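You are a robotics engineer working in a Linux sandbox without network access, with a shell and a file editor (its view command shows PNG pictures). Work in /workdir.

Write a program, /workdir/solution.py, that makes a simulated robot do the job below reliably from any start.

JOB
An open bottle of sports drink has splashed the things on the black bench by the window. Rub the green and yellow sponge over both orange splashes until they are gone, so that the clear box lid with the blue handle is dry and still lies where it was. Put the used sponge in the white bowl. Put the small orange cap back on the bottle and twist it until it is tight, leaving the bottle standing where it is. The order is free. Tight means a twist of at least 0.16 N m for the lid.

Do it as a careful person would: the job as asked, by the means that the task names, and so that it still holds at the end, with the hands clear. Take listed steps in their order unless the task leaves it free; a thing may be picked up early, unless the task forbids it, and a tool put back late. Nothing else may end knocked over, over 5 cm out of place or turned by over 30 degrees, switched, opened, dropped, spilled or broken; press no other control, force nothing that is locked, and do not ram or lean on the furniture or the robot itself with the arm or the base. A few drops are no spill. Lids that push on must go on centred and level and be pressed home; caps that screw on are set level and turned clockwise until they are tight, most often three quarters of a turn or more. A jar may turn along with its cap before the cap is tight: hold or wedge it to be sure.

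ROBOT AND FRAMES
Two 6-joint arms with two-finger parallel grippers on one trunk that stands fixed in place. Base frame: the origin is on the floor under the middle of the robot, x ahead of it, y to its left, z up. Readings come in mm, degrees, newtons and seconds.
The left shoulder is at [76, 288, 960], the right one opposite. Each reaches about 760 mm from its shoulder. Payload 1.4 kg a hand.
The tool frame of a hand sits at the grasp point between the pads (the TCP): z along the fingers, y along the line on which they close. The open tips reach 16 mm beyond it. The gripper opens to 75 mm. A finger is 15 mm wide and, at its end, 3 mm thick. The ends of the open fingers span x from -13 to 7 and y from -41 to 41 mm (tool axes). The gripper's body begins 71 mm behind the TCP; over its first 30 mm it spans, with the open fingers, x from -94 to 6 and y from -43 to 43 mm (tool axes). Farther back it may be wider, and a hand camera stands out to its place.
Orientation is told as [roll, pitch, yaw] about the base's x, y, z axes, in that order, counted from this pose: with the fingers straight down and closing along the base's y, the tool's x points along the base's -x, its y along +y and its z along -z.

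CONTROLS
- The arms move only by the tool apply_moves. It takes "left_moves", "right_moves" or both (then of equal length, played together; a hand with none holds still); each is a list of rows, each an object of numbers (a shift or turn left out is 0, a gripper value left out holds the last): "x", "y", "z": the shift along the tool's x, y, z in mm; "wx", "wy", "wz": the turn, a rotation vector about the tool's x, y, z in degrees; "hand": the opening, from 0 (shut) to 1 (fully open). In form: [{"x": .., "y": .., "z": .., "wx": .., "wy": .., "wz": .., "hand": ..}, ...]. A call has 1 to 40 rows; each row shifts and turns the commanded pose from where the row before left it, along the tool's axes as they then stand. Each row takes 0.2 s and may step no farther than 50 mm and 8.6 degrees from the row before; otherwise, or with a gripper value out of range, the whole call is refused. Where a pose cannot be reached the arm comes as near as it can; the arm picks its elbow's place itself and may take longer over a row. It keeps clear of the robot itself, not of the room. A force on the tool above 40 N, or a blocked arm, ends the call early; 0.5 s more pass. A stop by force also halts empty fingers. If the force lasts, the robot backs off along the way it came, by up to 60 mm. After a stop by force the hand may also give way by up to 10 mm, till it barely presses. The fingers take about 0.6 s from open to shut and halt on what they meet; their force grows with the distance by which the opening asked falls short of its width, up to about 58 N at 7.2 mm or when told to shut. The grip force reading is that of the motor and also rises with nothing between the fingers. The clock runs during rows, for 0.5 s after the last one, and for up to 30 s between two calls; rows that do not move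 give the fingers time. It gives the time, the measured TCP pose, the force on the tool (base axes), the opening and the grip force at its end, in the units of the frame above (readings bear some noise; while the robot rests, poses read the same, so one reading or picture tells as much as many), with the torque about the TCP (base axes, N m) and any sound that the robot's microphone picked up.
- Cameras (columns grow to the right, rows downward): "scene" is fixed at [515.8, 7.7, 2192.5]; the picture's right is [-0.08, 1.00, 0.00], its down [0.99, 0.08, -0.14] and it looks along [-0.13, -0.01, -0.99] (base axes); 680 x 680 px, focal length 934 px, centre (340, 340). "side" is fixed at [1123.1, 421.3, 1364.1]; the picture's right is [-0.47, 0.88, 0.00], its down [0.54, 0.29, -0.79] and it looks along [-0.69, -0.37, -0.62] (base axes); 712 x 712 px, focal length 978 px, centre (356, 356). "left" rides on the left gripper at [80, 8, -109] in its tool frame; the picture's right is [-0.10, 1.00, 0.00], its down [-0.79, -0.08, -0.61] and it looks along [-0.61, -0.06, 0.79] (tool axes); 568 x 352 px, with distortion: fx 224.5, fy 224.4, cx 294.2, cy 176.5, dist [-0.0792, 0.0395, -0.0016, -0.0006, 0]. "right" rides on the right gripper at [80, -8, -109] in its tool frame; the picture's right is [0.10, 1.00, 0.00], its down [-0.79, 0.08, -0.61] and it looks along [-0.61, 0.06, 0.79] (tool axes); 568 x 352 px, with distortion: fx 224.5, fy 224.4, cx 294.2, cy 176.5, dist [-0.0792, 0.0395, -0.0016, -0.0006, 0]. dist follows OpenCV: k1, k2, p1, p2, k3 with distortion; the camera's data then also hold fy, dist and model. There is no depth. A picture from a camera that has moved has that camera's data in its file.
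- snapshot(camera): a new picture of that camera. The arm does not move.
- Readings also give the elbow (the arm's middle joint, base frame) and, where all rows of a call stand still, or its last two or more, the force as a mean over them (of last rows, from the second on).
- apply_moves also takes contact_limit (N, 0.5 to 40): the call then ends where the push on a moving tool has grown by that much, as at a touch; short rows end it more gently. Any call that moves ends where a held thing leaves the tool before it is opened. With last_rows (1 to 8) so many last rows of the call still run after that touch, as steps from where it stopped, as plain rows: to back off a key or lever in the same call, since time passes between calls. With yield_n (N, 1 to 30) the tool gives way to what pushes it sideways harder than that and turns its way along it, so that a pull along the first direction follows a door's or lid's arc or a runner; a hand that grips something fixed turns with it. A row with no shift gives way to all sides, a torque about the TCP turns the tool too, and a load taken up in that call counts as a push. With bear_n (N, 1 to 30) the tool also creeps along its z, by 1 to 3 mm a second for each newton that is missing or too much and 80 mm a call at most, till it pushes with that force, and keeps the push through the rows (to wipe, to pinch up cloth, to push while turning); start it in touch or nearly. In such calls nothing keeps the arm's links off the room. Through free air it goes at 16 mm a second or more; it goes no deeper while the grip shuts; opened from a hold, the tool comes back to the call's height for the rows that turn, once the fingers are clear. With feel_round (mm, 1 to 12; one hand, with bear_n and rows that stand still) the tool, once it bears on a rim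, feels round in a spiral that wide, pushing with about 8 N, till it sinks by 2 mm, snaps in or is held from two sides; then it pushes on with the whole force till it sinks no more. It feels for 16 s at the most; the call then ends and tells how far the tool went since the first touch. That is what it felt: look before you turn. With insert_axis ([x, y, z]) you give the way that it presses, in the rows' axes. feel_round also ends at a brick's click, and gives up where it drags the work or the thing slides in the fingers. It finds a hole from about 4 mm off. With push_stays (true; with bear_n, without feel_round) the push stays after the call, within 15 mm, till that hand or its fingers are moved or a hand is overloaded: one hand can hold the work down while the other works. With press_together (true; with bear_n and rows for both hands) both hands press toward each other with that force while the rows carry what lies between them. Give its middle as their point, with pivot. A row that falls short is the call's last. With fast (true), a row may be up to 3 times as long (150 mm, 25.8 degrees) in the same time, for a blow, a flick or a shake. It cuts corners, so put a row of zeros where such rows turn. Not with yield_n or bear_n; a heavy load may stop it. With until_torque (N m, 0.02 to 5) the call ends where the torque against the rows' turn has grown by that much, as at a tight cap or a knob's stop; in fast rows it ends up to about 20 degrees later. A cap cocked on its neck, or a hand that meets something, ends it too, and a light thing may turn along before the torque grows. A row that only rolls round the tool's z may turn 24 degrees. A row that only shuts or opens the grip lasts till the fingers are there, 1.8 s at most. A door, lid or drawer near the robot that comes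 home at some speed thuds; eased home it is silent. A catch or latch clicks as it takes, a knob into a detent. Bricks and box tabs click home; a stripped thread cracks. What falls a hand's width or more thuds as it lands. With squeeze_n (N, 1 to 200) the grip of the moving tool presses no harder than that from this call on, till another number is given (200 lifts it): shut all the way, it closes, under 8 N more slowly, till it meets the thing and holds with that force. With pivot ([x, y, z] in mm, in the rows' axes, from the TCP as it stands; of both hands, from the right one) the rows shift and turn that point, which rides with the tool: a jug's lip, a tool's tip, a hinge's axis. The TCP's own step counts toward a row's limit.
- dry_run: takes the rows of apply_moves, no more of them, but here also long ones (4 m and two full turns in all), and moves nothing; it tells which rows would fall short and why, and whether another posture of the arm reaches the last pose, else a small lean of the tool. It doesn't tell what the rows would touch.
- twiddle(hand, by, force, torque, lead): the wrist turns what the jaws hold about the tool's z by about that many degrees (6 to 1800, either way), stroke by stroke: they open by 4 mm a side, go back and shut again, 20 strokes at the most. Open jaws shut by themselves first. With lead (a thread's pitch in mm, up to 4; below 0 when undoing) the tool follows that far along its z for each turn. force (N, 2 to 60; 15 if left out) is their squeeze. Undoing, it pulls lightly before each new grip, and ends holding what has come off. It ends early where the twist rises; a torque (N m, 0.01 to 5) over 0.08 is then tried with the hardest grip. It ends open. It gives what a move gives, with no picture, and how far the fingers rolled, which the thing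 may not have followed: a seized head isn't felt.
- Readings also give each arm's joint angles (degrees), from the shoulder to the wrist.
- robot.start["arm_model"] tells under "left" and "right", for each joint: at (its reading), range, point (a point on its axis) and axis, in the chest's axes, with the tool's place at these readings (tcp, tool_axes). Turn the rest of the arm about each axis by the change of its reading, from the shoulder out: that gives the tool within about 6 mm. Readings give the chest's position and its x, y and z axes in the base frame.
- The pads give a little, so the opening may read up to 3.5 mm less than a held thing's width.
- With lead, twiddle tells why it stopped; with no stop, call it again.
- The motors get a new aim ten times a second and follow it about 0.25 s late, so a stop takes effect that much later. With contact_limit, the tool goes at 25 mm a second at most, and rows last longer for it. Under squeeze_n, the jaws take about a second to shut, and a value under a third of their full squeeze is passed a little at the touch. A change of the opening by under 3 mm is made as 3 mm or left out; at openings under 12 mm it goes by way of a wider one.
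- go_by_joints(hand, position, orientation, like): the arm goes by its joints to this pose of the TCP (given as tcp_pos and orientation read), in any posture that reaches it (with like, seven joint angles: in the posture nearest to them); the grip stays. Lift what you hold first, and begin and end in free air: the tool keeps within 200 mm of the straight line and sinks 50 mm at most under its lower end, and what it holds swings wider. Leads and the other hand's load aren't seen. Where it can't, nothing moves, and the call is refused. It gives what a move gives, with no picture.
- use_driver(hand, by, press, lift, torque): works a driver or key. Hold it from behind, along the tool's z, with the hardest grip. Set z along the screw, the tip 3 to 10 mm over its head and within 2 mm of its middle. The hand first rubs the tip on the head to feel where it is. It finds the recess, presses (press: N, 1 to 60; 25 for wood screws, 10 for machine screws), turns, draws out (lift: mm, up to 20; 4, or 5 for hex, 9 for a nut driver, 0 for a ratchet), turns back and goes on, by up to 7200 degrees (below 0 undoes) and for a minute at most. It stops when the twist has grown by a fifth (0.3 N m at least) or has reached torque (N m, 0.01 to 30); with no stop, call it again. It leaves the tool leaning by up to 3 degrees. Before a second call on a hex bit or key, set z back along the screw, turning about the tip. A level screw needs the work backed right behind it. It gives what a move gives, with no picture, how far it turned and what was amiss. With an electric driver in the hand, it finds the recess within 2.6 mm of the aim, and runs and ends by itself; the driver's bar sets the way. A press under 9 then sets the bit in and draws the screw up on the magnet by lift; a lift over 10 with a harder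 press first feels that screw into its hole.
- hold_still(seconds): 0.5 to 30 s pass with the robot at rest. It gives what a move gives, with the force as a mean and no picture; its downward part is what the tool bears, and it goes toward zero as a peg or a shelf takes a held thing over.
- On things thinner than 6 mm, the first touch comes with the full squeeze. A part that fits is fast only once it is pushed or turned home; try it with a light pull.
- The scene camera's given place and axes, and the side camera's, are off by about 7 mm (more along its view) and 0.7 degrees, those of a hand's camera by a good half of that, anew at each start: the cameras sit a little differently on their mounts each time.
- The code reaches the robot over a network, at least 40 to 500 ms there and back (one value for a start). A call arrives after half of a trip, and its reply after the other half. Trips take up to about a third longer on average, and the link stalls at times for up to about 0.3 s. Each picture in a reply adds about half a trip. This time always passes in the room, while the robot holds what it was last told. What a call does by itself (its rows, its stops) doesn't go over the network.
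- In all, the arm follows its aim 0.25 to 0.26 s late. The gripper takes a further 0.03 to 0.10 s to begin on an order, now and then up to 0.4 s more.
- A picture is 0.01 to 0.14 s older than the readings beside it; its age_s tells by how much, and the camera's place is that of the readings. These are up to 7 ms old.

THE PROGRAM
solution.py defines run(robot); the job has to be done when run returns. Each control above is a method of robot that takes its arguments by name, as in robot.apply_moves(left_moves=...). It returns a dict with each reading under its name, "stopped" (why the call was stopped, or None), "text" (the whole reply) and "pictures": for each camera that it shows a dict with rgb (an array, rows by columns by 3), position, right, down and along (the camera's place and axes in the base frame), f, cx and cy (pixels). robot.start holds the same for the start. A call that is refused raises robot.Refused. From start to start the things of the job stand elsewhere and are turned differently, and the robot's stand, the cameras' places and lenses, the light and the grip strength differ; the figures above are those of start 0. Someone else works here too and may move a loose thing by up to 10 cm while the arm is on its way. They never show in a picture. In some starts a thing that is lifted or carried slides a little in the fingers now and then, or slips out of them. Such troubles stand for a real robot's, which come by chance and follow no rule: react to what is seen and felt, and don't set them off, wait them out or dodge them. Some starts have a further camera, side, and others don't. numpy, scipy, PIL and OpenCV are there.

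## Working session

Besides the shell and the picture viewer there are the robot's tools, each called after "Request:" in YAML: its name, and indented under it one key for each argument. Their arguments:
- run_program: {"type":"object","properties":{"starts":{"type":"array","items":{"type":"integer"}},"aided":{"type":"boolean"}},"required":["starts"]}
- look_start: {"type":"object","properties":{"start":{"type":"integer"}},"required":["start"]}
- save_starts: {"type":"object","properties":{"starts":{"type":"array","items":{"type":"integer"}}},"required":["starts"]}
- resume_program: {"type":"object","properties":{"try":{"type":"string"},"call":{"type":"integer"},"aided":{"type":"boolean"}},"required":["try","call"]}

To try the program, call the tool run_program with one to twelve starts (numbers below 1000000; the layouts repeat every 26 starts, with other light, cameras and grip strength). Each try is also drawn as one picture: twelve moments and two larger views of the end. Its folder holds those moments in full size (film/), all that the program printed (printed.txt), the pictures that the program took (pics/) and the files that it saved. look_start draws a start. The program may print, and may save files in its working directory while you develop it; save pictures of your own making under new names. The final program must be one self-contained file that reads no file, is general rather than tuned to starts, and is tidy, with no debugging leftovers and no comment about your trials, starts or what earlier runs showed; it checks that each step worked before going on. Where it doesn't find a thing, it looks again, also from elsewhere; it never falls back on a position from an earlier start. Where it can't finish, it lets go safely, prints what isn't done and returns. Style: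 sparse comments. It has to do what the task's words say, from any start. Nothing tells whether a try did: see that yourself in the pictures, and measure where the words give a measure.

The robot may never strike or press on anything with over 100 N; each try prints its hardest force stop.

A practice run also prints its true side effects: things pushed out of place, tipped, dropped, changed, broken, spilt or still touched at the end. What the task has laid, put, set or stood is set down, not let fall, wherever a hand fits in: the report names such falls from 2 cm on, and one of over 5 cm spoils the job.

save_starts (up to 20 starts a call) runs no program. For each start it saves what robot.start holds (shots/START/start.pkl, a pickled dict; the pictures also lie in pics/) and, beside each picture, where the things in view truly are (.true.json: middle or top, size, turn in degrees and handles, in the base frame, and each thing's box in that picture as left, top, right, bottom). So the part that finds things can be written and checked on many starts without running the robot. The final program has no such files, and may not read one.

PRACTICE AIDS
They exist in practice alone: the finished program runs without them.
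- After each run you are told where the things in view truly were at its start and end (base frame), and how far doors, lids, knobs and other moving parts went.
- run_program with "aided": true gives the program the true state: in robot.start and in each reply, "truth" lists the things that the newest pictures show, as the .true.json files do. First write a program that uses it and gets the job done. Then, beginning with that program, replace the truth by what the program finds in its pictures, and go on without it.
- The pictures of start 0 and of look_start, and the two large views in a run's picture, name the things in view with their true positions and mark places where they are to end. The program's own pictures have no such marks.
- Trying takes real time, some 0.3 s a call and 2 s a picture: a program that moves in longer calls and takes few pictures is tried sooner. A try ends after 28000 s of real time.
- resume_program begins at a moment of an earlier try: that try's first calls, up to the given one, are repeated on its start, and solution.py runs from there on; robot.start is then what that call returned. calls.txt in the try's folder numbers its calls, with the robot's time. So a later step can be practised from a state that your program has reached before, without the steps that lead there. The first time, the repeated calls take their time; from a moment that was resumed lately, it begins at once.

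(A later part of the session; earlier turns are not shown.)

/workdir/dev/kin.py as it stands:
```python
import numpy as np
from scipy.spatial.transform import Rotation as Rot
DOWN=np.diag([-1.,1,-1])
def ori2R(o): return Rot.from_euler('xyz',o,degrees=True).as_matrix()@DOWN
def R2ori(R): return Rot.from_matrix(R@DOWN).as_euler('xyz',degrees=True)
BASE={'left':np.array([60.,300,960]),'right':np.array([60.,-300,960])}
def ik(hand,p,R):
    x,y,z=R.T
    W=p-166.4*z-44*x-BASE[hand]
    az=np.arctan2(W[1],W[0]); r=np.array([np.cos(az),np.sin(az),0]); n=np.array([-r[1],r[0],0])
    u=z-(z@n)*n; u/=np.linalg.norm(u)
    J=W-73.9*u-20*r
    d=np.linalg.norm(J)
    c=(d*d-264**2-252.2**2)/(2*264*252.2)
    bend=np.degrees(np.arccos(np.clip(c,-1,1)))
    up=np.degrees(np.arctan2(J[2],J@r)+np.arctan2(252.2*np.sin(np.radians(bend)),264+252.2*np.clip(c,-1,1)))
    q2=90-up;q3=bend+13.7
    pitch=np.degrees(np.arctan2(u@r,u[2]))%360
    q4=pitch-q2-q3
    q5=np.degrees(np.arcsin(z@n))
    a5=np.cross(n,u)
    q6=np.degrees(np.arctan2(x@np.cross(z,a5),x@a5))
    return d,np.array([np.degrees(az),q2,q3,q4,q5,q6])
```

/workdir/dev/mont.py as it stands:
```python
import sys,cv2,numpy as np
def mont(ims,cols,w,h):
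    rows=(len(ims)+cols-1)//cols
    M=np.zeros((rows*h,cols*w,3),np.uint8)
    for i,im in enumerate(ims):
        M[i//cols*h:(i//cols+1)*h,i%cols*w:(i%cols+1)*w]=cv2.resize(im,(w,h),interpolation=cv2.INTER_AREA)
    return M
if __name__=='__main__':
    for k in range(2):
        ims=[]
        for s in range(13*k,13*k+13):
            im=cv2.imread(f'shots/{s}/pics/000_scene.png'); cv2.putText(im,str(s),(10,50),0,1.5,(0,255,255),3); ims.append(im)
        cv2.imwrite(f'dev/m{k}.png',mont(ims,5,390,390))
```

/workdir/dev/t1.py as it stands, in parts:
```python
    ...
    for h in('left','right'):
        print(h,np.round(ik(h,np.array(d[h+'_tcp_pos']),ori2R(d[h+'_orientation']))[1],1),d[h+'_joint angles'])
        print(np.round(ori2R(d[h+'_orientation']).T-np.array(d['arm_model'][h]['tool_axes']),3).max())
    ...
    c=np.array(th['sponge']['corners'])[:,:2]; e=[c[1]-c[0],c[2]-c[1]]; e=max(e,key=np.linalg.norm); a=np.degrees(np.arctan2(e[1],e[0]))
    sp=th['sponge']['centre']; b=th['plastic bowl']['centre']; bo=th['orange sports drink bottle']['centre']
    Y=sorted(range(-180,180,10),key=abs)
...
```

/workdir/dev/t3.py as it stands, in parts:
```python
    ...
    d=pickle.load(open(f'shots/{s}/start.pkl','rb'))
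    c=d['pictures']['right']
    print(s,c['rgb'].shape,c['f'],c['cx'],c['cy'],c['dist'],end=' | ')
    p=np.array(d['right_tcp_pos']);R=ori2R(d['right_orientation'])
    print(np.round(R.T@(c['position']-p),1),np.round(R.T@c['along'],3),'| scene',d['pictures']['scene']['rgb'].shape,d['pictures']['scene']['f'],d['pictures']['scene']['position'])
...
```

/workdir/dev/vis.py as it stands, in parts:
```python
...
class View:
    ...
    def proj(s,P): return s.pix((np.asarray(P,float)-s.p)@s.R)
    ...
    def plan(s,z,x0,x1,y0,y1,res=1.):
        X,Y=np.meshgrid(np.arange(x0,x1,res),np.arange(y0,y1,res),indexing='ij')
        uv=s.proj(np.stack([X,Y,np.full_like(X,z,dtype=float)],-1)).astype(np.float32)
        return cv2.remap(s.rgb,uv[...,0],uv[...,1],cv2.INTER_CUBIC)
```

View /workdir/dev/m0.png

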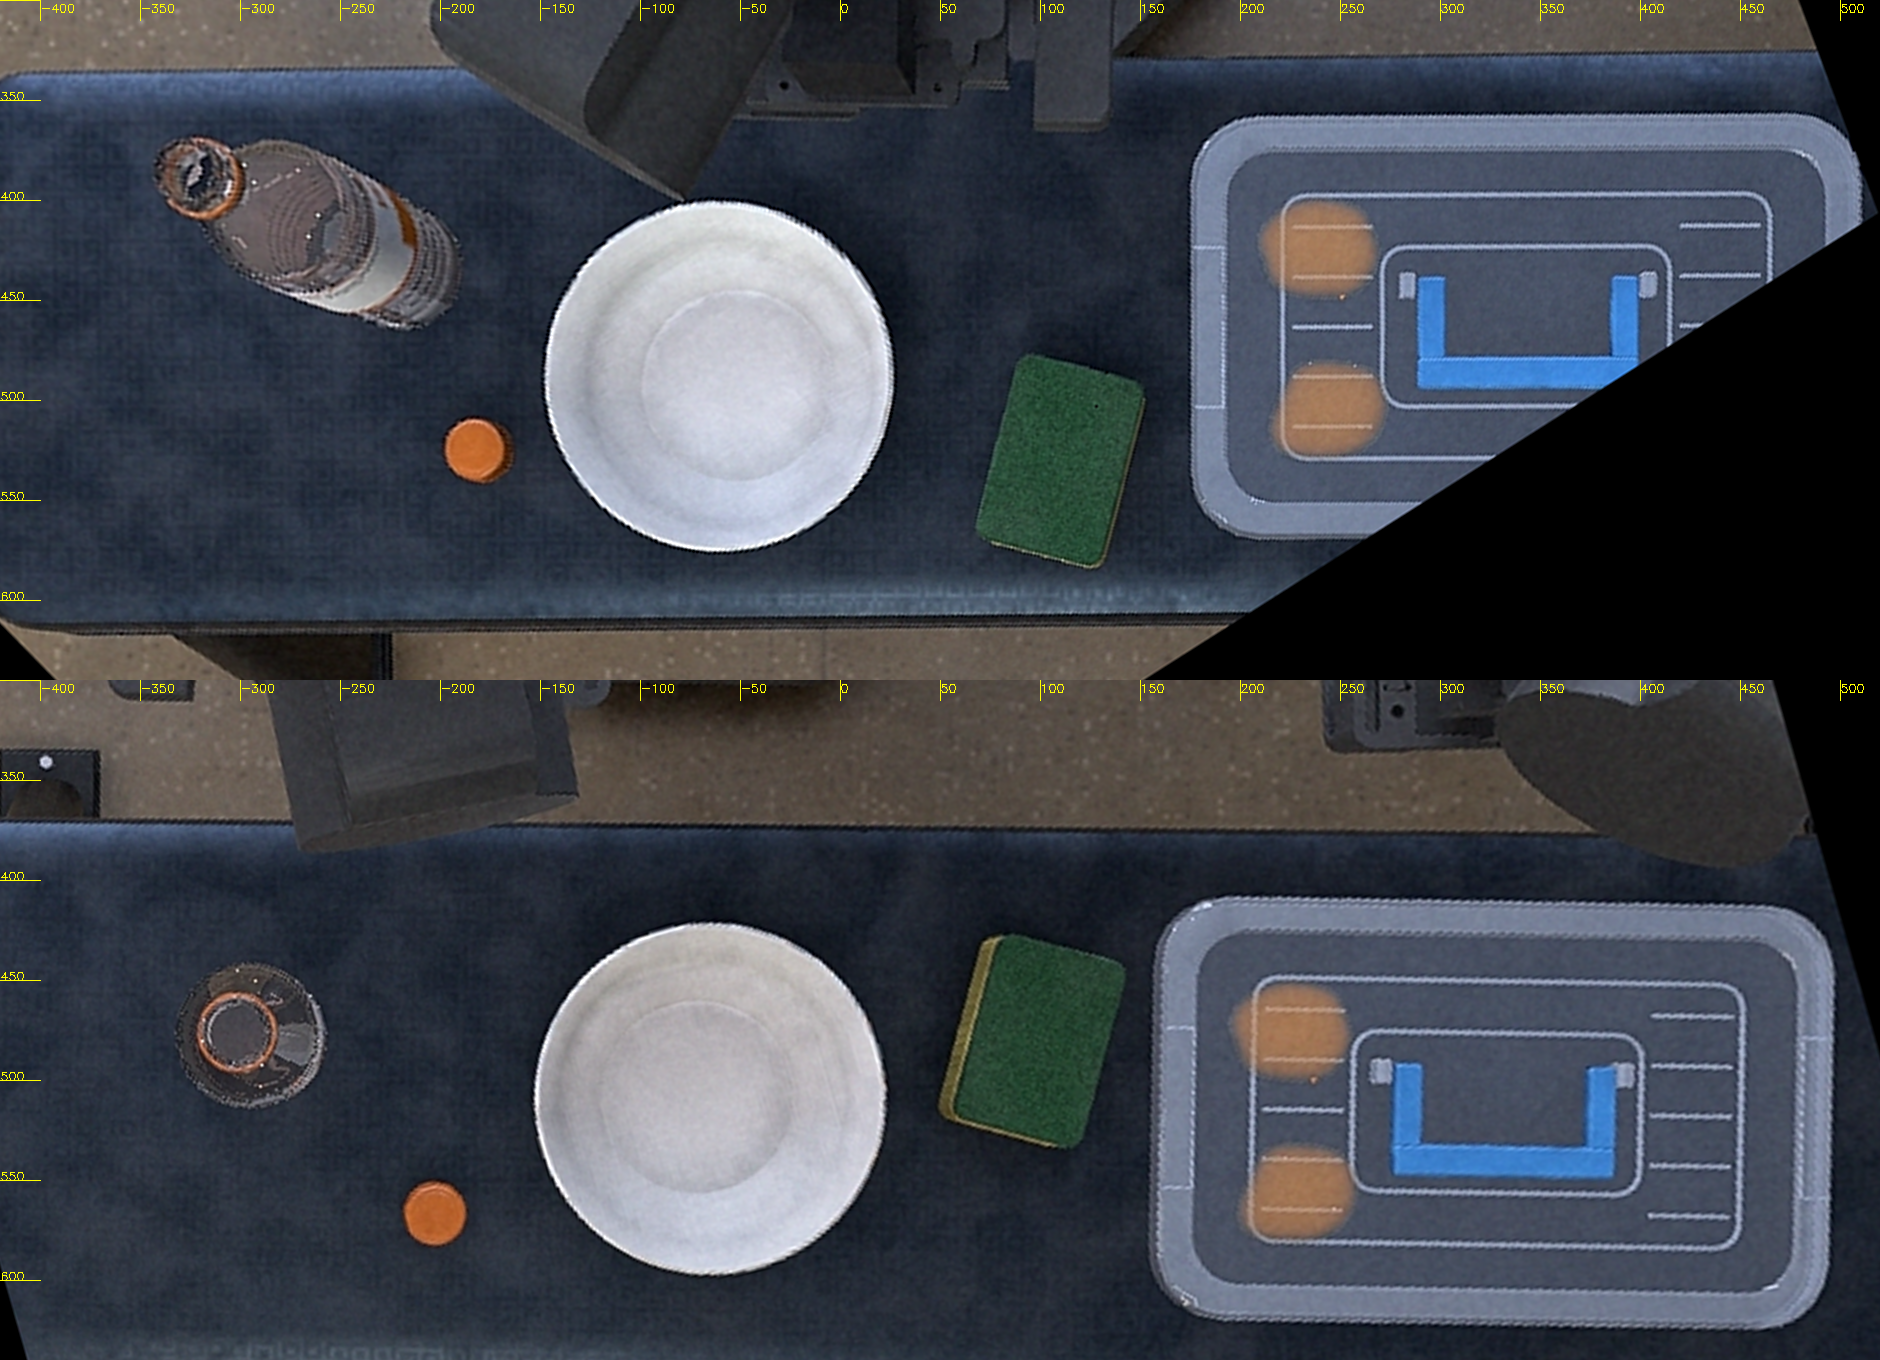

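```bash
cd /workdir; cat >> dev/vis.py <<'E'
def circle(r,z,n=72):
    a=np.arange(n)*2*np.pi/n; return np.c_[r*np.cos(a),r*np.sin(a),np.full(n,z,float)]
def rrect(l,w,r,z):
    c=circle(r,z,32); return c+np.c_[np.sign(c[:,0]+1e-6)*(l/2-r),np.sign(c[:,1]+1e-6)*(w/2-r),np.zeros(32)]
def Rz(a): return Rot.from_euler('z',a,degrees=True).as_matrix()
def outline(v,P,n=60):
    """3D points on the silhouette of the convex body P, and their tangent partners"""
    C=(P-v.p)@v.R; ok=C[:,2]>15; P=P[ok]; C=C[ok]
    if len(P)<4: return np.zeros((0,3)),np.zeros((0,2))
    xy=(C[:,:2]/C[:,2:]).astype(np.float32)
    i=cv2.convexHull(xy,clockwise=False,returnPoints=False)[:,0]; i=np.r_[i,i[0]]
    L=np.r_[0,np.cumsum(np.linalg.norm(np.diff(xy[i],axis=0),axis=1))]
    t=(np.arange(n)+.5)/n*L[-1]
    k=np.searchsorted(L,t)-1; f=((t-L[k])/(L[k+1]-L[k]))[:,None]
    A,B=P[i[k]],P[i[k+1]]; Q=A+f*(B-A)
    T=v.proj(Q+.01*(B-A))-v.proj(Q); T/=np.linalg.norm(T,axis=1,keepdims=True)+1e-12
    return Q,np.c_[T[:,1],-T[:,0]]
def edges(v,score,Q,N,reach,thr):
    uv=v.proj(Q); t=np.arange(-reach-2,reach+2.01,.25)
    S=uv[:,None]+t[None,:,None]*N[:,None]
    ok=(S[...,0].min(1)>0)&(S[...,1].min(1)>0)&(S[...,0].max(1)<v.w-1)&(S[...,1].max(1)<v.h-1)
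    prof=map_coordinates(score,[S[...,1],S[...,0]],order=1,mode='nearest')
    g=-gaussian_filter1d(prof,3,axis=1,order=1,mode='nearest')*4
    k=np.argmax(g[:,8:-8],1)+8; r=np.arange(len(k))
    a,b,c=g[r,k-1],g[r,k],g[r,k+1]
    ok&=(b>thr)&(b>=a)&(b>=c)
    off=t[k]+.25*.5*(a-c)/np.minimum(a-2*b+c,-1e-9)
    return uv+off[:,None]*N,ok
E
cat > dev/cal.py <<'E'
import sys,pickle,json; sys.path.insert(0,'/workdir/dev')
from vis import *
from kin import *
def scores(v):
    r,g,b=cv2.GaussianBlur(v.rgb,(0,0),.6).transpose(2,0,1)
    return dict(white=np.minimum(np.minimum(r,g),b),green=np.minimum(g-r,g-b),blue=b-r,orange=r-g,lum=(r+g+b)/3)
def models(T):
    M=[]
    t=T['plastic bowl']; P=np.vstack([circle(84,486),circle(76,470),circle(66,455),circle(46,440)])*[85/84,83/84,1]
    M.append(('white',P@Rz(t['yaw']).T+[*t['centre'][:2],0],80,8))
    t=T['sponge']; c=np.array(t['corners'])[:,:2]; e=max([c[1]-c[0],c[2]-c[1]],key=np.linalg.norm)
    M.append(('green',np.vstack([rrect(90,60,8,472),rrect(90,60,8,466)])@Rz(np.degrees(np.arctan2(e[1],e[0]))).T+[*t['centre'][:2],0],40,3))
    if 'lid' in T:
        t=T['lid']; M.append(('orange',np.vstack([circle(15.7,440),circle(15.7,452)])+[*t['centre'][:2],0],20,6))
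        L=np.array([t['centre'][0]-60,t['centre'][1]+530,0])
        M.append(('blue',np.vstack([rrect(56,110,1,455),rrect(56,110,1,461)])+L+[3,0,0],40,8))
        M.append(('lum',np.vstack([rrect(212,336,34,440),rrect(212,336,34,450)])+L,80,4))
    return M
def masks(v,S):
    l=S['lum']+20
    return dict(white=(S['white']>130),green=S['green']/l>.12,blue=(S['blue']/l>.55)&(S['blue']>60))
def fit(v,T,x0=None):
    S=scores(v); M=models(T); p0,R0=v.p.copy(),v.R.copy(); mk=masks(v,S)
    def setp(x): v.R=Rot.from_rotvec(x[:3],degrees=True).as_matrix()@R0; v.p=p0+x[3:]
    dt={k:cv2.distanceTransform((~m).astype(np.uint8),cv2.DIST_L2,3) for k,m in mk.items()}
    best=None
    pts={}
    for k,P,n,thr in M:
        if k in mk:
            Q,_=outline(v,P,24)
            if len(Q): pts[k]=Q*.85+.15*Q.mean(0)
    def coarse(w):
        setp(np.r_[w,0,0,0]); res=[]
        for k,Q in pts.items():
            uv=v.proj(Q); ins=(uv[:,0]>0)&(uv[:,0]<v.w)&(uv[:,1]>0)&(uv[:,1]<v.h)
            res.append(np.where(ins,map_coordinates(dt[k],[uv[:,1],uv[:,0]],order=1,mode='nearest'),0))
        return np.r_[np.concatenate(res),w*.1]
    x=np.r_[least_squares(coarse,np.zeros(3)+.01,loss='soft_l1',diff_step=None,x_scale=1).x,0,0,0]
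    for reach in(8,6,4,3,2,2):
        setp(x); Qs=[];Ns=[];Es=[]
        for k,P,n,thr in M:
            Q,N=outline(v,P,n)
            if len(Q)==0: continue
            E,ok=edges(v,S[k],Q,N,reach,thr); Qs.append(Q[ok]);Ns.append(N[ok]);Es.append(E[ok])
        Q,N,E=map(np.vstack,(Qs,Ns,Es))
        def res(x): setp(x); return np.r_[((v.proj(Q)-E)*N).sum(1),x[3:]/60,x[:3]/20]
        o=least_squares(res,x,loss='cauchy',f_scale=max(.5,reach/4)); x=o.x
    setp(x); r=o.fun[:-6]
    sd=np.sqrt(np.diag(np.linalg.inv(o.jac.T@o.jac)))*.7
    return x,(abs(r)<.8).sum(),len(r),sd,E
if __name__=='__main__':
    out={}
    for s in (24,19,16,7):
        L=pickle.load(open(f'/workdir/runs/004_start{s}/log.pkl','rb')); T={}
        for tag,r in L:
            for t in r['truth']: T[t['name']]=t
        last=L[0][1]; ims=[]; out[s]=[]
        for i,(tag,r) in enumerate(L):
            if tag[0]=='go': last=r
            if tag[0]=='snap' and tag[1]!='scene' and abs(last[tag[1]+'_orientation'][1]+25)>1.5:
                h=tag[1]; v=View(r['pictures'][h]); pc=v.p.copy()
                x,good,n,sd,E=fit(v,T)
                p=np.array(last[h+'_tcp_pos']);R=ori2R(last[h+'_orientation'])
                dR=Rot.from_rotvec(x[:3],degrees=True).as_matrix()
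                dp=v.p+dR@(p-pc)-p
                out[s].append(dict(h=h,p=p,R=R,q=last[h+'_joint angles'],x=x,sd=sd,good=good,n=n,pc=pc,dp=dp))
                if s in(24,16): print(s,h[0],np.round(p),np.round(last[h+'_orientation'][1:]),'w',np.round(x[:3],1),'wtool',np.round(R.T@x[:3],1),'dtcp',np.round(dp),good,n,np.round(sd[:3].max(),1))
                im=v.rgb[...,::-1].astype(np.uint8).copy()
                for e in E: im[int(round(e[1])),int(round(e[0]))]=(0,0,255)
                ims.append(im)
    pickle.dump(out,open('/workdir/dev/cal.pkl','wb'))
E
python3 dev/cal.py
```

```text
24 r [ 400. -153.  803.] [-0.  0.] w [-0.  -2.5  1.6] wtool [ 0.  -2.5 -1.6] dtcp [4. 3. 2.] 177 220 0.4
24 r [ 401. -152.  797.] [ 0. 59.] w [ 0.3 -2.9  1.5] wtool [ 2.3 -1.7 -1.5] dtcp [-2.  2.  2.] 168 187 0.5
24 r [ 399. -153.  797.] [ 0. 99.] w [ 0.4 -3.6  1.5] wtool [ 3.6  0.2 -1.5] dtcp [-6. -1.  2.] 177 201 0.5
24 r [ 399. -149.  797.] [  0. -50.] w [-1.  -2.   2.3] wtool [-0.8 -2.1 -2.2] dtcp [ 7. 10.  4.] 68 76 1.1
24 r [ 401. -152.  803.] [20. -1.] w [ 0.3 -3.4  1.8] wtool [ 0.2 -3.4 -1.8] dtcp [ 2.  4. -2.] 205 237 0.5
24 r [ 400. -151.  797.] [-19.   0.] w [-0.8 -3.1  0.9] wtool [ 0.4 -3.1 -1.2] dtcp [-6.  8.  8.] 93 120 0.6
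24 r [ 420. -251.  705.] [-1. -0.] w [-0.8 -2.2  1.8] wtool [ 0.7 -2.2 -1.8] dtcp [1. 5. 5.] 117 157 0.3
24 r [ 417. -252.  696.] [-14.  49.] w [-1.3 -2.8  1.4] wtool [ 2.5 -0.9 -2.1] dtcp [-3.  2.  5.] 139 176 0.4
24 r [ 420. -247.  702.] [  0. -49.] w [-1.8  2.   4.2] wtool [ 2.7 -0.  -4.2] dtcp [23.  8. 23.] 40 40 2.9
24 r [381. -59. 704.] [-0. 30.] w [ 0.3 -2.7  1.5] wtool [ 1.  -2.5 -1.6] dtcp [1. 5. 5.] 175 228 0.3
24 r [460. -10. 700.] [1. 6.] w [5.1 2.9 7.3] wtool [-5.3  2.4 -7.4] dtcp [ 43. -11. -35.] 24 34 0.7
24 r [459.  18. 558.] [-14.  14.] w [-0.4 -2.1  1.1] wtool [ 0.6 -2.  -1.3] dtcp [-6.  2.  5.] 77 111 0.3
24 r [428.  32. 553.] [-14.  64.] w [ 0.3 -2.9  1.2] wtool [ 2.1 -1.5 -1.8] dtcp [-3.  0.  4.] 94 124 0.2
24 r [426. -14. 741.] [1. 5.] w [ 0.2 -3.2  1.9] wtool [ 0.2 -3.2 -1.8] dtcp [-5.  7.  2.] 166 214 0.4
24 r [ 345. -353.  849.] [0. 5.] w [-1.3 -2.2  1.8] wtool [ 1.4 -2.1 -1.8] dtcp [4. 5. 0.] 178 204 0.3
24 l [399. 152. 803.] [-1. -0.] w [0.1 2.4 1.6] wtool [-0.1  2.4 -1.6] dtcp [ 5.  3. -1.] 176 224 0.4
24 l [399. 152. 796.] [  1. -60.] w [0.  2.8 1.5] wtool [ 2.5  1.4 -1.5] dtcp [ 5.  6. -5.] 122 157 0.7
24 l [398. 151. 796.] [ 0. 49.] w [1.1 1.5 1.2] wtool [-1.8  0.2 -1.2] dtcp [ 2. -5. -5.] 137 167 0.5
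24 l [402. 152. 802.] [19.  0.] w [0.5 1.5 2. ] wtool [ 0.2  1.5 -2.1] dtcp [5. 1. 1.] 191 243 0.5
24 l [424. 216. 606.] [-0. -0.] w [-0.8  1.5  1.1] wtool [ 0.8  1.5 -1.2] dtcp [-2.  2.  1.] 104 143 0.3
24 l [416. 221. 596.] [-14. -60.] w [-0.5  3.1  1.3] wtool [ 2.5  1.2 -2. ] dtcp [-1.  3. -4.] 71 94 0.3
24 l [417. 219. 598.] [-15.  49.] w [-0.1  1.5  1.4] wtool [-1.4  1.  -1. ] dtcp [ 2.  0. -4.] 87 97 0.3
24 l [454.  99. 554.] [-21.   0.] w [0.6 3.8 1.6] wtool [-1.1  3.8 -1.3] dtcp [ 4.  5. -5.] 59 72 0.3
24 l [444. 101. 544.] [-29. -50.] w [-0.4  4.   0.7] wtool [ 2.6  2.3 -2.2] dtcp [ 3.  5. -9.] 67 85 0.3
24 l [329. 328. 846.] [ 1. -0.] w [-1.3  1.   1.4] wtool [ 1.3  1.  -1.4] dtcp [-2. -5. -1.] 214 246 0.4
16 r [ 400. -152.  801.] [-1.  0.] w [-1.9  1.   0.7] wtool [ 1.8  1.  -0.7] dtcp [  3.  -6. -13.] 191 232 0.3
16 r [ 400. -151.  798.] [ 0. 60.] w [-2.4  0.9  0.5] wtool [ 0.4  2.5 -0.5] dtcp [  2.  -4. -13.] 183 224 0.4
16 r [ 399. -151.  797.] [ 0. 99.] w [-2.4  0.8  0.5] wtool [-1.2  2.3 -0.5] dtcp [  0.  -4. -14.] 155 182 0.6
16 r [ 399. -149.  796.] [  0. -49.] w [-0.  -2.6  0. ] wtool [-1.9 -1.7  0. ] dtcp [-19. -15. -23.] 95 101 0.8
16 r [ 402. -150.  802.] [19. -0.] w [-1.5  0.9  0.8] wtool [ 1.7  0.9 -0.3] dtcp [  1.  -6. -12.] 208 248 0.3
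16 r [ 400. -150.  797.] [-19.   0.] w [-2.2  1.1  0.3] wtool [ 2.   1.1 -1. ] dtcp [  3.  -6. -15.] 114 139 0.5
16 r [ 422. -250.  704.] [-0. -0.] w [-1.6  1.5  0.7] wtool [ 1.6  1.4 -0.7] dtcp [  2.   0. -10.] 118 160 0.2
16 r [ 418. -251.  695.] [-14.  49.] w [-2.2  2.2  0.5] wtool [-0.3  3.1 -0.4] dtcp [  2.   4. -10.] 132 169 0.3
16 r [ 421. -249.  703.] [ -0. -50.] w [-1.9 -0.5 -0.1] wtool [ 0.8 -1.8  0. ] dtcp [ -9.   2. -12.] 53 56 2.0
16 r [382. -60. 703.] [-0. 30.] w [-2.4  0.4  0.6] wtool [ 1.9  1.5 -0.6] dtcp [  5.  -9. -13.] 165 206 0.3
16 r [471.  -4. 710.] [-2.  5.] w [-1.1  0.5 -0.4] wtool [1.1 0.6 0.4] dtcp [ -3. -11.  -1.] 9 15 4.1
16 r [465.  21. 563.] [-15.  14.] w [2.1 8.7 3. ] wtool [-4.8  8.  -1.8] dtcp [ 20. -19.   2.] 35 50 0.7
16 r [428.  34. 554.] [-14.  64.] w [  0.1 -14.    1.8] wtool [11.7 -6.2 -4.9] dtcp [-11.   3. -23.] 32 46 0.6
16 r [432. -13. 743.] [1. 5.] w [1.2 1.2 0.9] wtool [-1.3  1.1 -0.9] dtcp [  5. -24.  -7.] 116 127 0.6
16 r [ 344. -351.  848.] [0. 4.] w [-0.8  1.9  0.8] wtool [ 0.6  2.  -0.8] dtcp [  3.   3. -12.] 191 229 0.3
16 l [400. 152. 802.] [-0. -0.] w [ 0.8  0.6 -0.3] wtool [-0.8  0.6  0.3] dtcp [ 0.  1. -2.] 196 245 0.3
16 l [399. 152. 796.] [  0. -60.] w [ 0.2  0.1 -0.3] wtool [0.  0.3 0.3] dtcp [-1.  2. -7.] 125 168 0.5
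16 l [399. 151. 796.] [ 0. 49.] w [ 0.4  0.6 -0.8] wtool [-0.7  0.1  0.8] dtcp [-4.  3. -3.] 114 141 0.5
16 l [401. 151. 803.] [19.  0.] w [ 0.3 -0.1 -0.2] wtool [-0.3 -0.1  0.1] dtcp [-0.  2. -2.] 182 237 0.4
16 l [425. 216. 604.] [-1.  0.] w [-0.1  0.1 -0.7] wtool [0.1 0.1 0.7] dtcp [-2.  4. -2.] 127 149 0.2
16 l [415. 221. 595.] [-14. -60.] w [ 0.   1.4 -0.5] wtool [1.3 0.7 0.1] dtcp [ 3.  3. -2.] 81 101 0.2
16 l [418. 219. 598.] [-15.  50.] w [ 0.3  1.7 -0.6] wtool [-1.3  0.9  1. ] dtcp [-0.  2. -1.] 70 85 0.5
16 l [451. 101. 554.] [-20.   0.] w [ 0.9  2.6 -0.4] wtool [-0.7  2.6  0.7] dtcp [ 2.  7. -0.] 55 76 0.2
16 l [445. 101. 545.] [-29. -49.] w [-0.1  0.3 -0.1] wtool [ 0.3  0.1 -0. ] dtcp [ 1.  1. -9.] 58 96 0.2
16 l [328. 328. 847.] [ 1. -0.] w [-0.4 -0.6 -0.6] wtool [ 0.4 -0.6  0.6] dtcp [-7. -1. -4.] 199 238 0.3
```

```bash
cd /workdir; cat >> dev/kin.py <<'E'
def axes(hand,p,R):
    x,y,z=R.T
    W=p-166.4*z-44*x; B=BASE[hand]
    az=np.arctan2(*(W-B)[1::-1]); r=np.array([np.cos(az),np.sin(az),0]); n=np.array([-r[1],r[0],0])
    u=z-(z@n)*n; u/=np.linalg.norm(u)
    d,q=ik(hand,p,R); S=B+20*r; a=np.radians(q[1]); E=S+264*(np.sin(a)*r+[0,0,np.cos(a)])
    return np.array([[0,0,1.],n,n,n,np.cross(u,n),z]),np.array([B,S,E,W-73.9*u,W,W])
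E
cat > dev/cal2.py <<'E'
from cal import *
np.set_printoptions(linewidth=200,suppress=True)
C=pickle.load(open('/workdir/dev/cal.pkl','rb'))
for s in C:
  for h in('right','left'):
    D=[d for d in C[s] if d['h']==h and d['good']>.68*d['n'] and d['good']>55 and d['sd'][:3].max()<.65]
    def A(d):
        ax,pt=axes(h,d['p'],d['R'])
        M=np.zeros((6,12)); M[:3,:6]=ax.T; M[3:,:6]=np.radians(np.cross(ax,d['pc']-pt)).T
        M[:3,6:9]=d['R']; M[3:,9:]=d['R']; return M
    sig=np.array([1.5]*6+[.3]*3+[2.5]*3)
    def res(x): return np.r_[np.concatenate([(A(d)@x-d['x'])/np.r_[.4,.4,.25,3,3,2] for d in D]),x/sig]
    o=least_squares(res,np.zeros(12),loss='soft_l1')
    print(s,h,np.round(o.x,1))
    if s in(24,19):
      for d in D: print('      ',np.round(d['p']),np.round(R2ori(d['R'])[1:]),np.round(d['x']-A(d)@o.x,1))
E
cd dev; python3 cal2.py
```

```text
24 right [ 0.6 -1.   2.5 -3.8 -1.1 -0.9  0.2 -0.1 -0.1  1.9  4.  -6.1]
       [ 400. -153.  803.] [-0.  0.] [ 0.4  0.1  0.   3.4 -2.1  0.8]
       [ 401. -152.  797.] [ 1. 59.] [ 0.2 -0.1 -0.1 -0.8 -0.8 -0.8]
       [ 399. -153.  797.] [ 0. 99.] [ 0.1 -0.9 -0.1 -6.9 -1.3 -1. ]
       [ 401. -152.  803.] [20. -1.] [ 0.4 -0.8 -0.2 -2.9 -2.  -1.7]
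       [ 400. -151.  797.] [-19.   0.] [-0.3 -0.5 -0.2 -3.5  4.2  3.3]
       [ 420. -251.  705.] [-1. -0.] [0.3 0.3 0.2 2.  0.4 1.4]
       [ 417. -252.  696.] [-14.  49.] [-0.3  0.   0.1  0.4  2.3 -0.2]
       [381. -59. 704.] [-0. 30.] [ 0.  -0.  -0.   1.9  0.6  2. ]
       [459.  18. 558.] [-14.  14.] [-0.5  0.5 -0.2 -5.3 -4.4  1.2]
       [428.  32. 553.] [-14.  64.] [-0.4 -0.1 -0.1 -1.7 -3.  -0.8]
       [426. -14. 741.] [1. 5.] [-0.1 -0.6  0.2 -7.6 -0.5 -0.8]
       [ 345. -353.  849.] [0. 5.] [ 0.3  0.1  0.2  3.8  1.8 -0.4]
24 left [ 0.7  1.1 -1.8  2.8 -0.4 -0.8  0.4 -0.2 -0.  -1.8 -0.6  1.9]
       [399. 152. 803.] [-1. -0.] [ 0.2  0.5  0.1  6.2  0.2 -0.5]
       [398. 151. 796.] [ 0. 49.] [  0.9  -0.1  -0.3  -0.1 -10.2  -5.8]
       [402. 152. 802.] [19.  0.] [ 0.3 -0.4  0.3  5.  -2.1 -0.8]
       [424. 216. 606.] [-0. -0.] [-0.4 -0.3 -0.3 -1.6  1.   2.8]
       [416. 221. 596.] [-14. -60.] [0.  0.6 0.  3.6 2.3 1.1]
       [417. 219. 598.] [-15.  49.] [ 0.1 -0.   0.1  1.5 -4.3  0.5]
       [454.  99. 554.] [-21.   0.] [ 0.6  2.   0.4  6.8 -0.1  4.4]
       [444. 101. 544.] [-29. -50.] [-0.2  1.6 -0.3  7.4  3.9 -1.6]
       [329. 328. 846.] [ 1. -1.] [-0.3 -0.8 -0.1 -2.9 -3.5 -3.7]
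19 right [ 0.9 -0.6  2.2 -3.9 -1.6  1.1  0.3 -0.3  0.   1.2  0.8 -0.8]
       [ 400. -151.  803.] [-1.  0.] [ 0.   0.1 -0.   0.9 -1.5  2. ]
       [ 398. -152.  796.] [ 1. 59.] [ 0.   0.2 -0.2 -0.3  0.4  0.6]
       [ 400. -151.  798.] [  0. 100.] [-0.  -0.8 -0.1 -8.4  1.3 -1.6]
       [ 401. -151.  802.] [20. -1.] [ 0.4 -0.2 -0.2 -0.5 -2.7 -1.3]
       [ 400. -150.  798.] [-19.  -0.] [-0.8 -0.6 -0.2 -5.9  5.   2.4]
       [ 421. -248.  702.] [-0.  0.] [ 0.1 -0.1  0.1 -1.3  0.6  1.7]
       [ 418. -251.  697.] [-14.  50.] [ 0.2  0.   0.1  1.7  3.6 -3.5]
       [381. -60. 704.] [-0. 30.] [-0.3 -0.1 -0.   2.  -0.5  1.1]
       [458. -12. 693.] [1. 5.] [ 1.9 -4.5  0.1  2.1  6.7 13.5]
       [457.  15. 560.] [-14.  14.] [-1.3  0.7 -0.1 -4.3 -6.6 -0.8]
       [428.  31. 552.] [-14.  64.] [-0.7 -0.3 -0.1  0.1 -2.2 -2.8]
       [430. -14. 741.] [1. 5.] [-0.3 -0.2  0.2 -4.2 -0.9  0.1]
       [ 342. -352.  848.] [0. 4.] [ 0.8  0.   0.2  1.6  0.2 -2.3]
19 left [ 0.2  1.5 -2.3  2.9 -0.6  1.9  0.  -0.1  0.  -0.4 -0.   2.6]
       [399. 151. 802.] [-0. -0.] [ 0.4  0.1  0.2  1.6 -0.   0.3]
       [399. 152. 797.] [  1. -59.] [ 0.3 -0.1  0.2 -0.2  3.1 -2.2]
       [398. 150. 796.] [ 0. 49.] [ 0.8  0.2 -0.2  0.4 -6.4 -3.1]
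       [402. 152. 802.] [19.  1.] [ 0.4 -0.4  0.2  3.3 -1.1  0.7]
       [424. 216. 603.] [-0.  0.] [-0.  -0.1 -0.1  0.1  0.7  4. ]
       [417. 219. 598.] [-15.  50.] [ 0.1  0.   0.1  1.3 -1.5  2.2]
       [453. 100. 554.] [-20.   0.] [-0.7  0.8 -1.1 10.2  9.3 -1.2]
       [444. 101. 543.] [-29. -50.] [-0.1  1.1 -1.3 10.2  1.5 -0.8]
       [328. 328. 845.] [ 1. -1.] [ 0.1 -0.3  0.  -1.6 -5.8 -0.3]
16 right [-0.1  1.2 -0.3  0.6 -1.5 -0.8 -0.2  0.2 -0.  -5.7 -0.   5.7]
16 left [ 0.2  0.   0.4  0.1 -0.2  0.7 -0.2 -0.2  0.  -0.6 -0.2  1.8]
7 right [ 0.7  1.  -1.7  2.6 -3.4 -3.   0.1  0.2 -0.1 -9.   1.1 -0.3]
7 left [ 0.1  0.8 -0.8  1.  -0.9  5.1 -0.4  0.1  0.  -0.4  0.6 -3.3]
```

```bash
cd /workdir; cat > dev/tip.py <<'E'
from cal import *
np.set_printoptions(linewidth=200,suppress=True)
from scipy.ndimage import label
def rect(v,R,phi,ss):
    PH,S=np.meshgrid(np.radians(phi),ss,indexing='ij')
    D=np.stack([-np.sin(PH),S,np.cos(PH)],-1)@R.T
    uv=v.proj(v.p+100*D).astype(np.float32)
    return cv2.remap(v.rgb,uv[...,0],uv[...,1],cv2.INTER_CUBIC)
phi=np.arange(25,50,.05); ss=np.arange(-.55,.55,.001)
allr=[]
for s in (24,19,16,7):
    L=pickle.load(open(f'/workdir/runs/004_start{s}/log.pkl','rb'))
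    data={'left':[],'right':[]}
    for tag,r in L:
        if tag[0]=='go': last=r
        if tag[0]=='snap' and tag[1]!='scene' and abs(last[tag[1]+'_orientation'][1]+25)<1.5:
            h=tag[1]; v=View(r['pictures'][h]); R=ori2R(last[h+'_orientation']); p=np.array(last[h+'_tcp_pos'])
            im=rect(v,R,phi,ss); data[h].append((last[h+'_opening'],im,R.T@(v.p-p)))
    for h,D in data.items():
        rows={}
        for w,im,c in D[:4]:
            g=cv2.GaussianBlur(im[...,0],(0,0),2); thr=(np.median(g[20:50,300:800])+np.percentile(g[200:300],15))/2
            for sg in(-1,1):
                j=int((((sg*(w/2+4))-c[1])/135+.55)*1000)
                m=g<thr; lab,_=label(m[:330]); blk=lab[200:260,j-25:j+25]; l=np.bincount(blk[blk>0]).argmax(); m=lab==l
                top=np.argmax(m.any(1)); rows.setdefault(sg,[]).append((w,top,[ (ss[m[top+k]].min(),ss[m[top+k]].max()) for k in(10,30,60,100,140)]))
        out=[]
        for k in range(5):
            o=[]
            for side in(0,1): # inner, outer
                W=np.array([x[0] for x in rows[1]]); a=np.array([x[2][k][side] for x in rows[1]]); b=np.array([x[2][k][1-side] for x in rows[-1]])
                sl,ic=np.polyfit(W,a-b,1); o+=[1/sl,ic/sl/2]
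            out.append(o)
        top=np.mean([[x[1] for x in rows[sg]] for sg in(-1,1)]); mid=np.mean([np.mean(x[2][0]) for sg in(-1,1) for x in rows[sg]])
        ph=np.radians(25+top*.05); rho=np.mean([out[0][0],out[0][2]])
        print(s,h,'cam',np.round(c,1),'phi',round(np.degrees(ph),2),'rho',round(rho,1),'tip',np.round(c+rho*np.array([-np.sin(ph),mid,np.cos(ph)]),1))
        allr.append(np.array(out)-[rho,0,rho,0])
print(np.round(np.median(allr,0),1))
E
cd dev; python3 tip.py
```

```text
24 left cam [  80.2    8.  -110.4] phi 31.67 rho 120.4 tip [17.   2.8 -7.9]
24 right cam [  79.7   -6.9 -108.3] phi 30.59 rho 124.7 tip [16.2 -4.  -0.9]
19 left cam [  79.2    7.8 -110. ] phi 31.58 rho 146.5 tip [ 2.5  1.5 14.8]
19 right cam [  81.1   -9.2 -108.8] phi 31.27 rho 118.6 tip [19.5 -2.9 -7.5]
16 left cam [  79.5    7.4 -110. ] phi 31.66 rho 118.1 tip [17.5 -0.1 -9.4]
16 right cam [  81.3   -7.8 -109.2] phi 30.13 rho -974.9 tip [ 570.7 -124.2 -952.3]
7 left cam [  80.6    8.5 -110.9] phi 31.45 rho 151.1 tip [ 1.8 -4.  18. ]
7 right cam [  79.1   -7.4 -108.1] phi 29.92 rho 148.7 tip [ 5.   0.2 20.8]
[[-11.6  -5.3  11.6   3.2]
 [-11.5  -5.6   7.8   4.1]
 [-11.3  -5.9  15.5   5.3]
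 [-13.1  -6.3   9.5   6.8]
 [-15.6  -6.7 -10.3   8.6]]
```

```bash
cd /workdir/dev; cat > tip2.py <<'E'
from cal import *
np.set_printoptions(linewidth=200,suppress=True)
def rect(v,R,phi,ss):
    PH,S=np.meshgrid(np.radians(phi),ss,indexing='ij')
    D=np.stack([-np.sin(PH),S,np.cos(PH)],-1)@R.T
    uv=v.proj(v.p+100*D).astype(np.float32)
    return cv2.remap(v.rgb,uv[...,0],uv[...,1],cv2.INTER_CUBIC)
phi=np.arange(25,50,.05); ss=np.arange(-.6,.6,.001)
res=[]
for s in (24,19,16,7):
    L=pickle.load(open(f'/workdir/runs/004_start{s}/log.pkl','rb'))
    data={'left':[],'right':[]}
    for tag,r in L:
        if tag[0]=='go': last=r
        if tag[0]=='snap' and tag[1]!='scene' and abs(last[tag[1]+'_orientation'][1]+25)<1.5:
            h=tag[1]; v=View(r['pictures'][h]); R=ori2R(last[h+'_orientation']); p=np.array(last[h+'_tcp_pos'])
            im=rect(v,R,phi,ss); data[h].append((last[h+'_opening'],im,R.T@(v.p-p)))
    for h,D in data.items():
        bg=np.max([d[1][...,0] for d in D],0); A=[]
        for w,im,c in D[:4]:
            g=cv2.GaussianBlur(im[...,0],(0,0),1.5); row=[]
            for sg in(-1,1):
                j=int((((sg*(w/2+1.5))-c[1])/148+.6)*1000); blk=g[:260,j-50:j+50]
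                thr=(np.median(blk[60:80])+np.percentile(blk[180:220],10))/2
                m=blk<thr; m[:70]=0; n,lab,st,_=cv2.connectedComponentsWithStats(m.astype(np.uint8)); m=lab==1+st[1:,4].argmax()
                top=np.argmax(m.sum(1)>3); sx=ss[j-50:j+50]
                row.append([phi[top]]+[f(sx[m[top+k]]) for k in(12,30,60) for f in((np.max,np.min) if sg<0 else (np.min,np.max))])
            A.append(row)
        A=np.array(A); W=np.array([d[0] for d in D[:4]]); c=np.mean([d[2] for d in D],0)
        sl,ic=np.polyfit(W,A[:,1,1:]-A[:,0,1:],1); rho=1/sl[:2].mean(); ph=np.radians(A[:,:,0].mean())
        print(s,h,'rho',np.round(1/sl,1),'y',np.round(ic/sl/2,1),'phi',np.round(A[:,:,0].mean(0),2),'tip',np.round(c+rho*np.array([-np.sin(ph),A[:,:,1:3].mean(),np.cos(ph)]),1))
E
python3 tip2.py
```

```text
24 left rho [148.  144.6 148.9 140.9 151.2 139.3] y [0.2 3.3 0.1 3.9 0.1 5.6] phi [31.8 31.7] tip [ 3.3  1.7 13.9]
24 right rho [153.4 150.  154.6 146.  157.6 144.5] y [0.2 3.3 0.2 4.1 0.2 5.7] phi [30.69 30.59] tip [ 2.4 -3.3 22.1]
19 left rho [147.8 144.9 149.6 140.9 152.  138.9] y [0.2 3.4 0.3 4.1 0.3 5.6] phi [31.66 31.63] tip [ 2.1  1.6 14.7]
19 right rho [145.9 142.5 147.  139.5 149.7 137.1] y [0.2 3.2 0.1 4.1 0.2 5.6] phi [31.33 31.31] tip [ 6.2 -1.4 14.3]
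16 left rho [145.5 141.8 146.9 139.6 149.2 140.6] y [0.2 3.1 0.2 4.1 0.2 5.7] phi [31.74 31.68] tip [ 4.  -1.6 12.3]
16 right rho [138.  135.  139.5 134.7 141.9 140.1] y [0.1 3.3 0.2 4.3 0.1 6.5] phi [31.96 31.93] tip [8.9 0.2 6.6]
7 left rho [151.8 149.8 153.4 145.6 155.1 144.5] y [ 0.1  3.4  0.1  4.1 -0.   4.9] phi [31.54 31.4 ] tip [ 1.6 -4.  17.8]
7 right rho [149.8 146.1 150.9 142.7 153.1 138.9] y [0.2 3.3 0.2 4.2 0.1 5.6] phi [30.03 29.94] tip [ 5.4  0.3 20.1]
```

```bash
cd /workdir/dev; cat > t4.py <<'E'
from cal import *
from mont import mont
ims=[]
for s in (24,19,16,7):
    L=pickle.load(open(f'/workdir/runs/004_start{s}/log.pkl','rb'))
    S=[r['pictures'][tag[1]] for tag,r in L if tag[0]=='snap']
    T={t['name']:t for tag,r in L for t in r['truth']}
    c=T['orange sports drink bottle']['centre']
    for k in(5,8,9,11,13,19):
        v=View(S[k]); im=v.plan(636,c[0]-75,c[0]+75,c[1]-75,c[1]+75,.5)
        ims.append(np.clip(im*1.3,0,255).astype(np.uint8)[...,::-1])
cv2.imwrite('m0.png',mont(ims,6,300,300))
E
python3 t4.py
```

```text
(no output)
```

View /workdir/dev/m0.png

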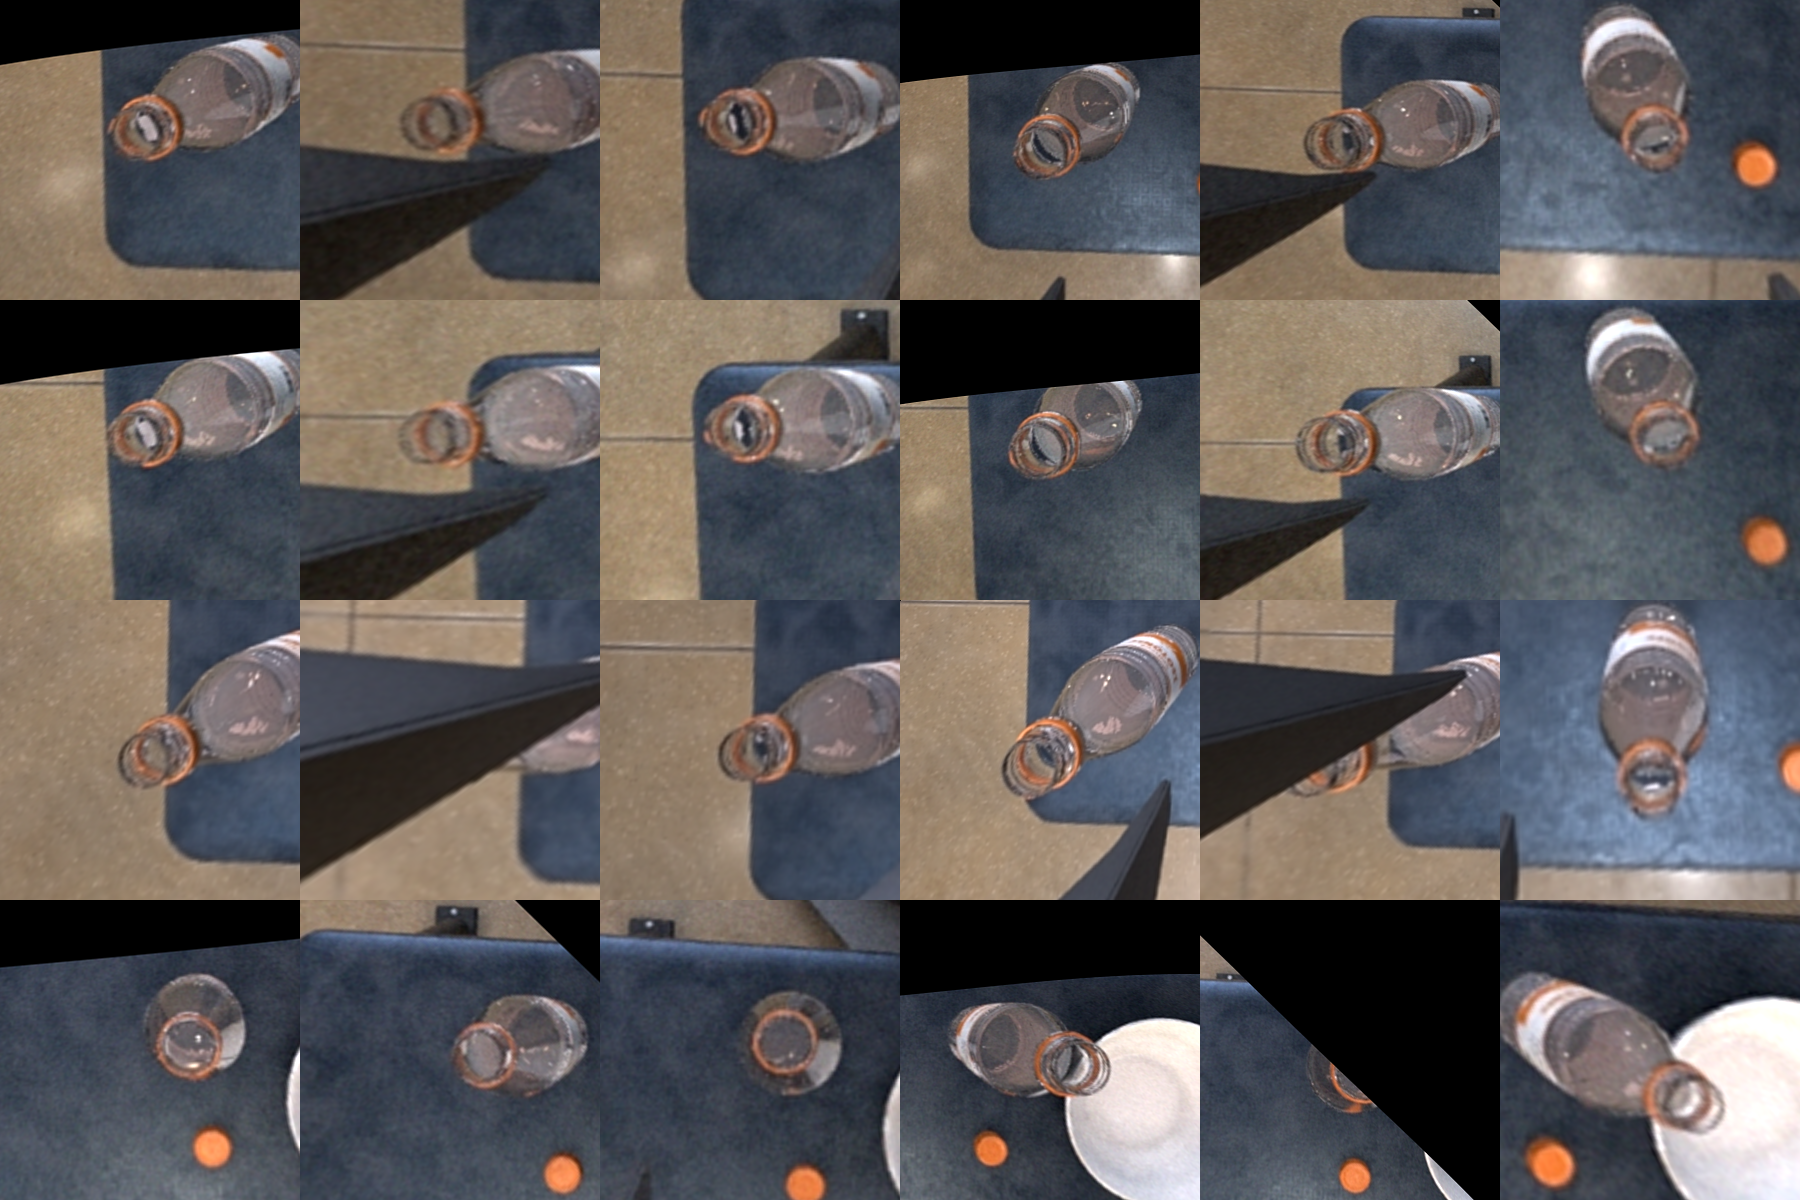

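```bash
cd /workdir/dev; cat > t5.py <<'E'
from cal import *
np.set_printoptions(linewidth=200,suppress=True)
for s in (24,19,16,7):
  L=pickle.load(open(f'/workdir/runs/004_start{s}/log.pkl','rb'))
  for h in('right','left'):
    prev=None;D=[]
    for tag,r in L:
        if tag[0]=='go' and tag[1]==h:
            if any('out of reach' in k for k in r): break
            p,R=tag[2]; qc=ik(h,p,R)[1]; qm=ik(h,np.array(r[h+'_tcp_pos']),ori2R(r[h+'_orientation']))[1]
            if prev is not None and np.abs(p-prev[0]).max()+np.abs(R-prev[1]).max()>.01:
                w=Rot.from_matrix(prev[1].T@R).as_rotvec(); f=.85
                qb=ik(h,prev[0]+f*(p-prev[0]),prev[1]@Rot.from_rotvec(w*f).as_matrix())[1]
                D.append((qc-qb,qc-qm))
            prev=(p,R)
    D=np.array(D)
    print(s,h,' | '.join('%.2f(%.2f) %.2f(%.2f)'%(np.mean(D[D[:,0,j]>.3,1,j]),np.std(D[D[:,0,j]>.3,1,j]),np.mean(D[D[:,0,j]<-.3,1,j]),np.std(D[D[:,0,j]<-.3,1,j])) for j in range(6)))
E
python3 t5.py 2>/dev/null
```

```text
24 right 0.24(0.06) -0.22(0.22) | 0.74(0.31) -0.76(0.15) | 0.40(0.27) -0.41(0.35) | 0.06(0.23) -0.30(0.26) | 0.39(0.07) -0.35(0.00) | 0.26(0.10) -0.34(0.04)
24 left 0.15(0.08) -0.13(0.09) | 0.68(0.24) -0.85(0.11) | 0.33(0.13) -0.26(0.37) | 0.28(0.19) -0.46(0.17) | 0.39(0.10) -0.27(0.12) | 0.13(0.11) -0.37(0.12)
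19 right 0.13(0.12) -0.30(0.04) | 0.58(0.17) -0.78(0.15) | 0.47(0.22) -0.31(0.20) | 0.08(0.14) -0.44(0.15) | 0.41(0.15) -0.56(0.00) | 0.17(0.07) -0.31(0.11)
19 left 0.26(0.06) -0.16(0.08) | 0.51(0.25) -0.72(0.09) | 0.42(0.31) -0.47(0.31) | 0.43(0.21) -0.38(0.28) | 0.31(0.08) -0.23(0.07) | 0.29(0.13) -0.36(0.15)
16 right 0.18(0.03) -0.14(0.03) | 0.67(0.10) -0.84(0.18) | 0.48(0.16) -0.44(0.32) | 0.32(0.34) -0.35(0.15) | 0.29(0.14) -0.29(0.00) | 0.31(0.17) -0.38(0.15)
16 left 0.15(0.15) -0.14(0.09) | 0.66(0.23) -0.76(0.07) | 0.11(0.16) -0.44(0.38) | 0.18(0.38) 0.06(0.26) | 0.35(0.12) -0.34(0.11) | 0.33(0.22) -0.39(0.15)
7 right 0.15(0.02) -0.08(0.06) | 0.78(0.21) -0.84(0.11) | 0.41(0.13) -0.55(0.31) | 0.27(0.19) -0.31(0.18) | 0.30(0.08) -0.32(0.00) | 0.24(0.20) -0.35(0.08)
7 left 0.28(0.10) -0.18(0.05) | 0.49(0.08) -0.84(0.03) | 0.35(0.14) -0.15(0.23) | 0.11(0.24) -0.40(0.23) | 0.23(0.07) -0.39(0.12) | 0.27(0.11) -0.37(0.05)
```

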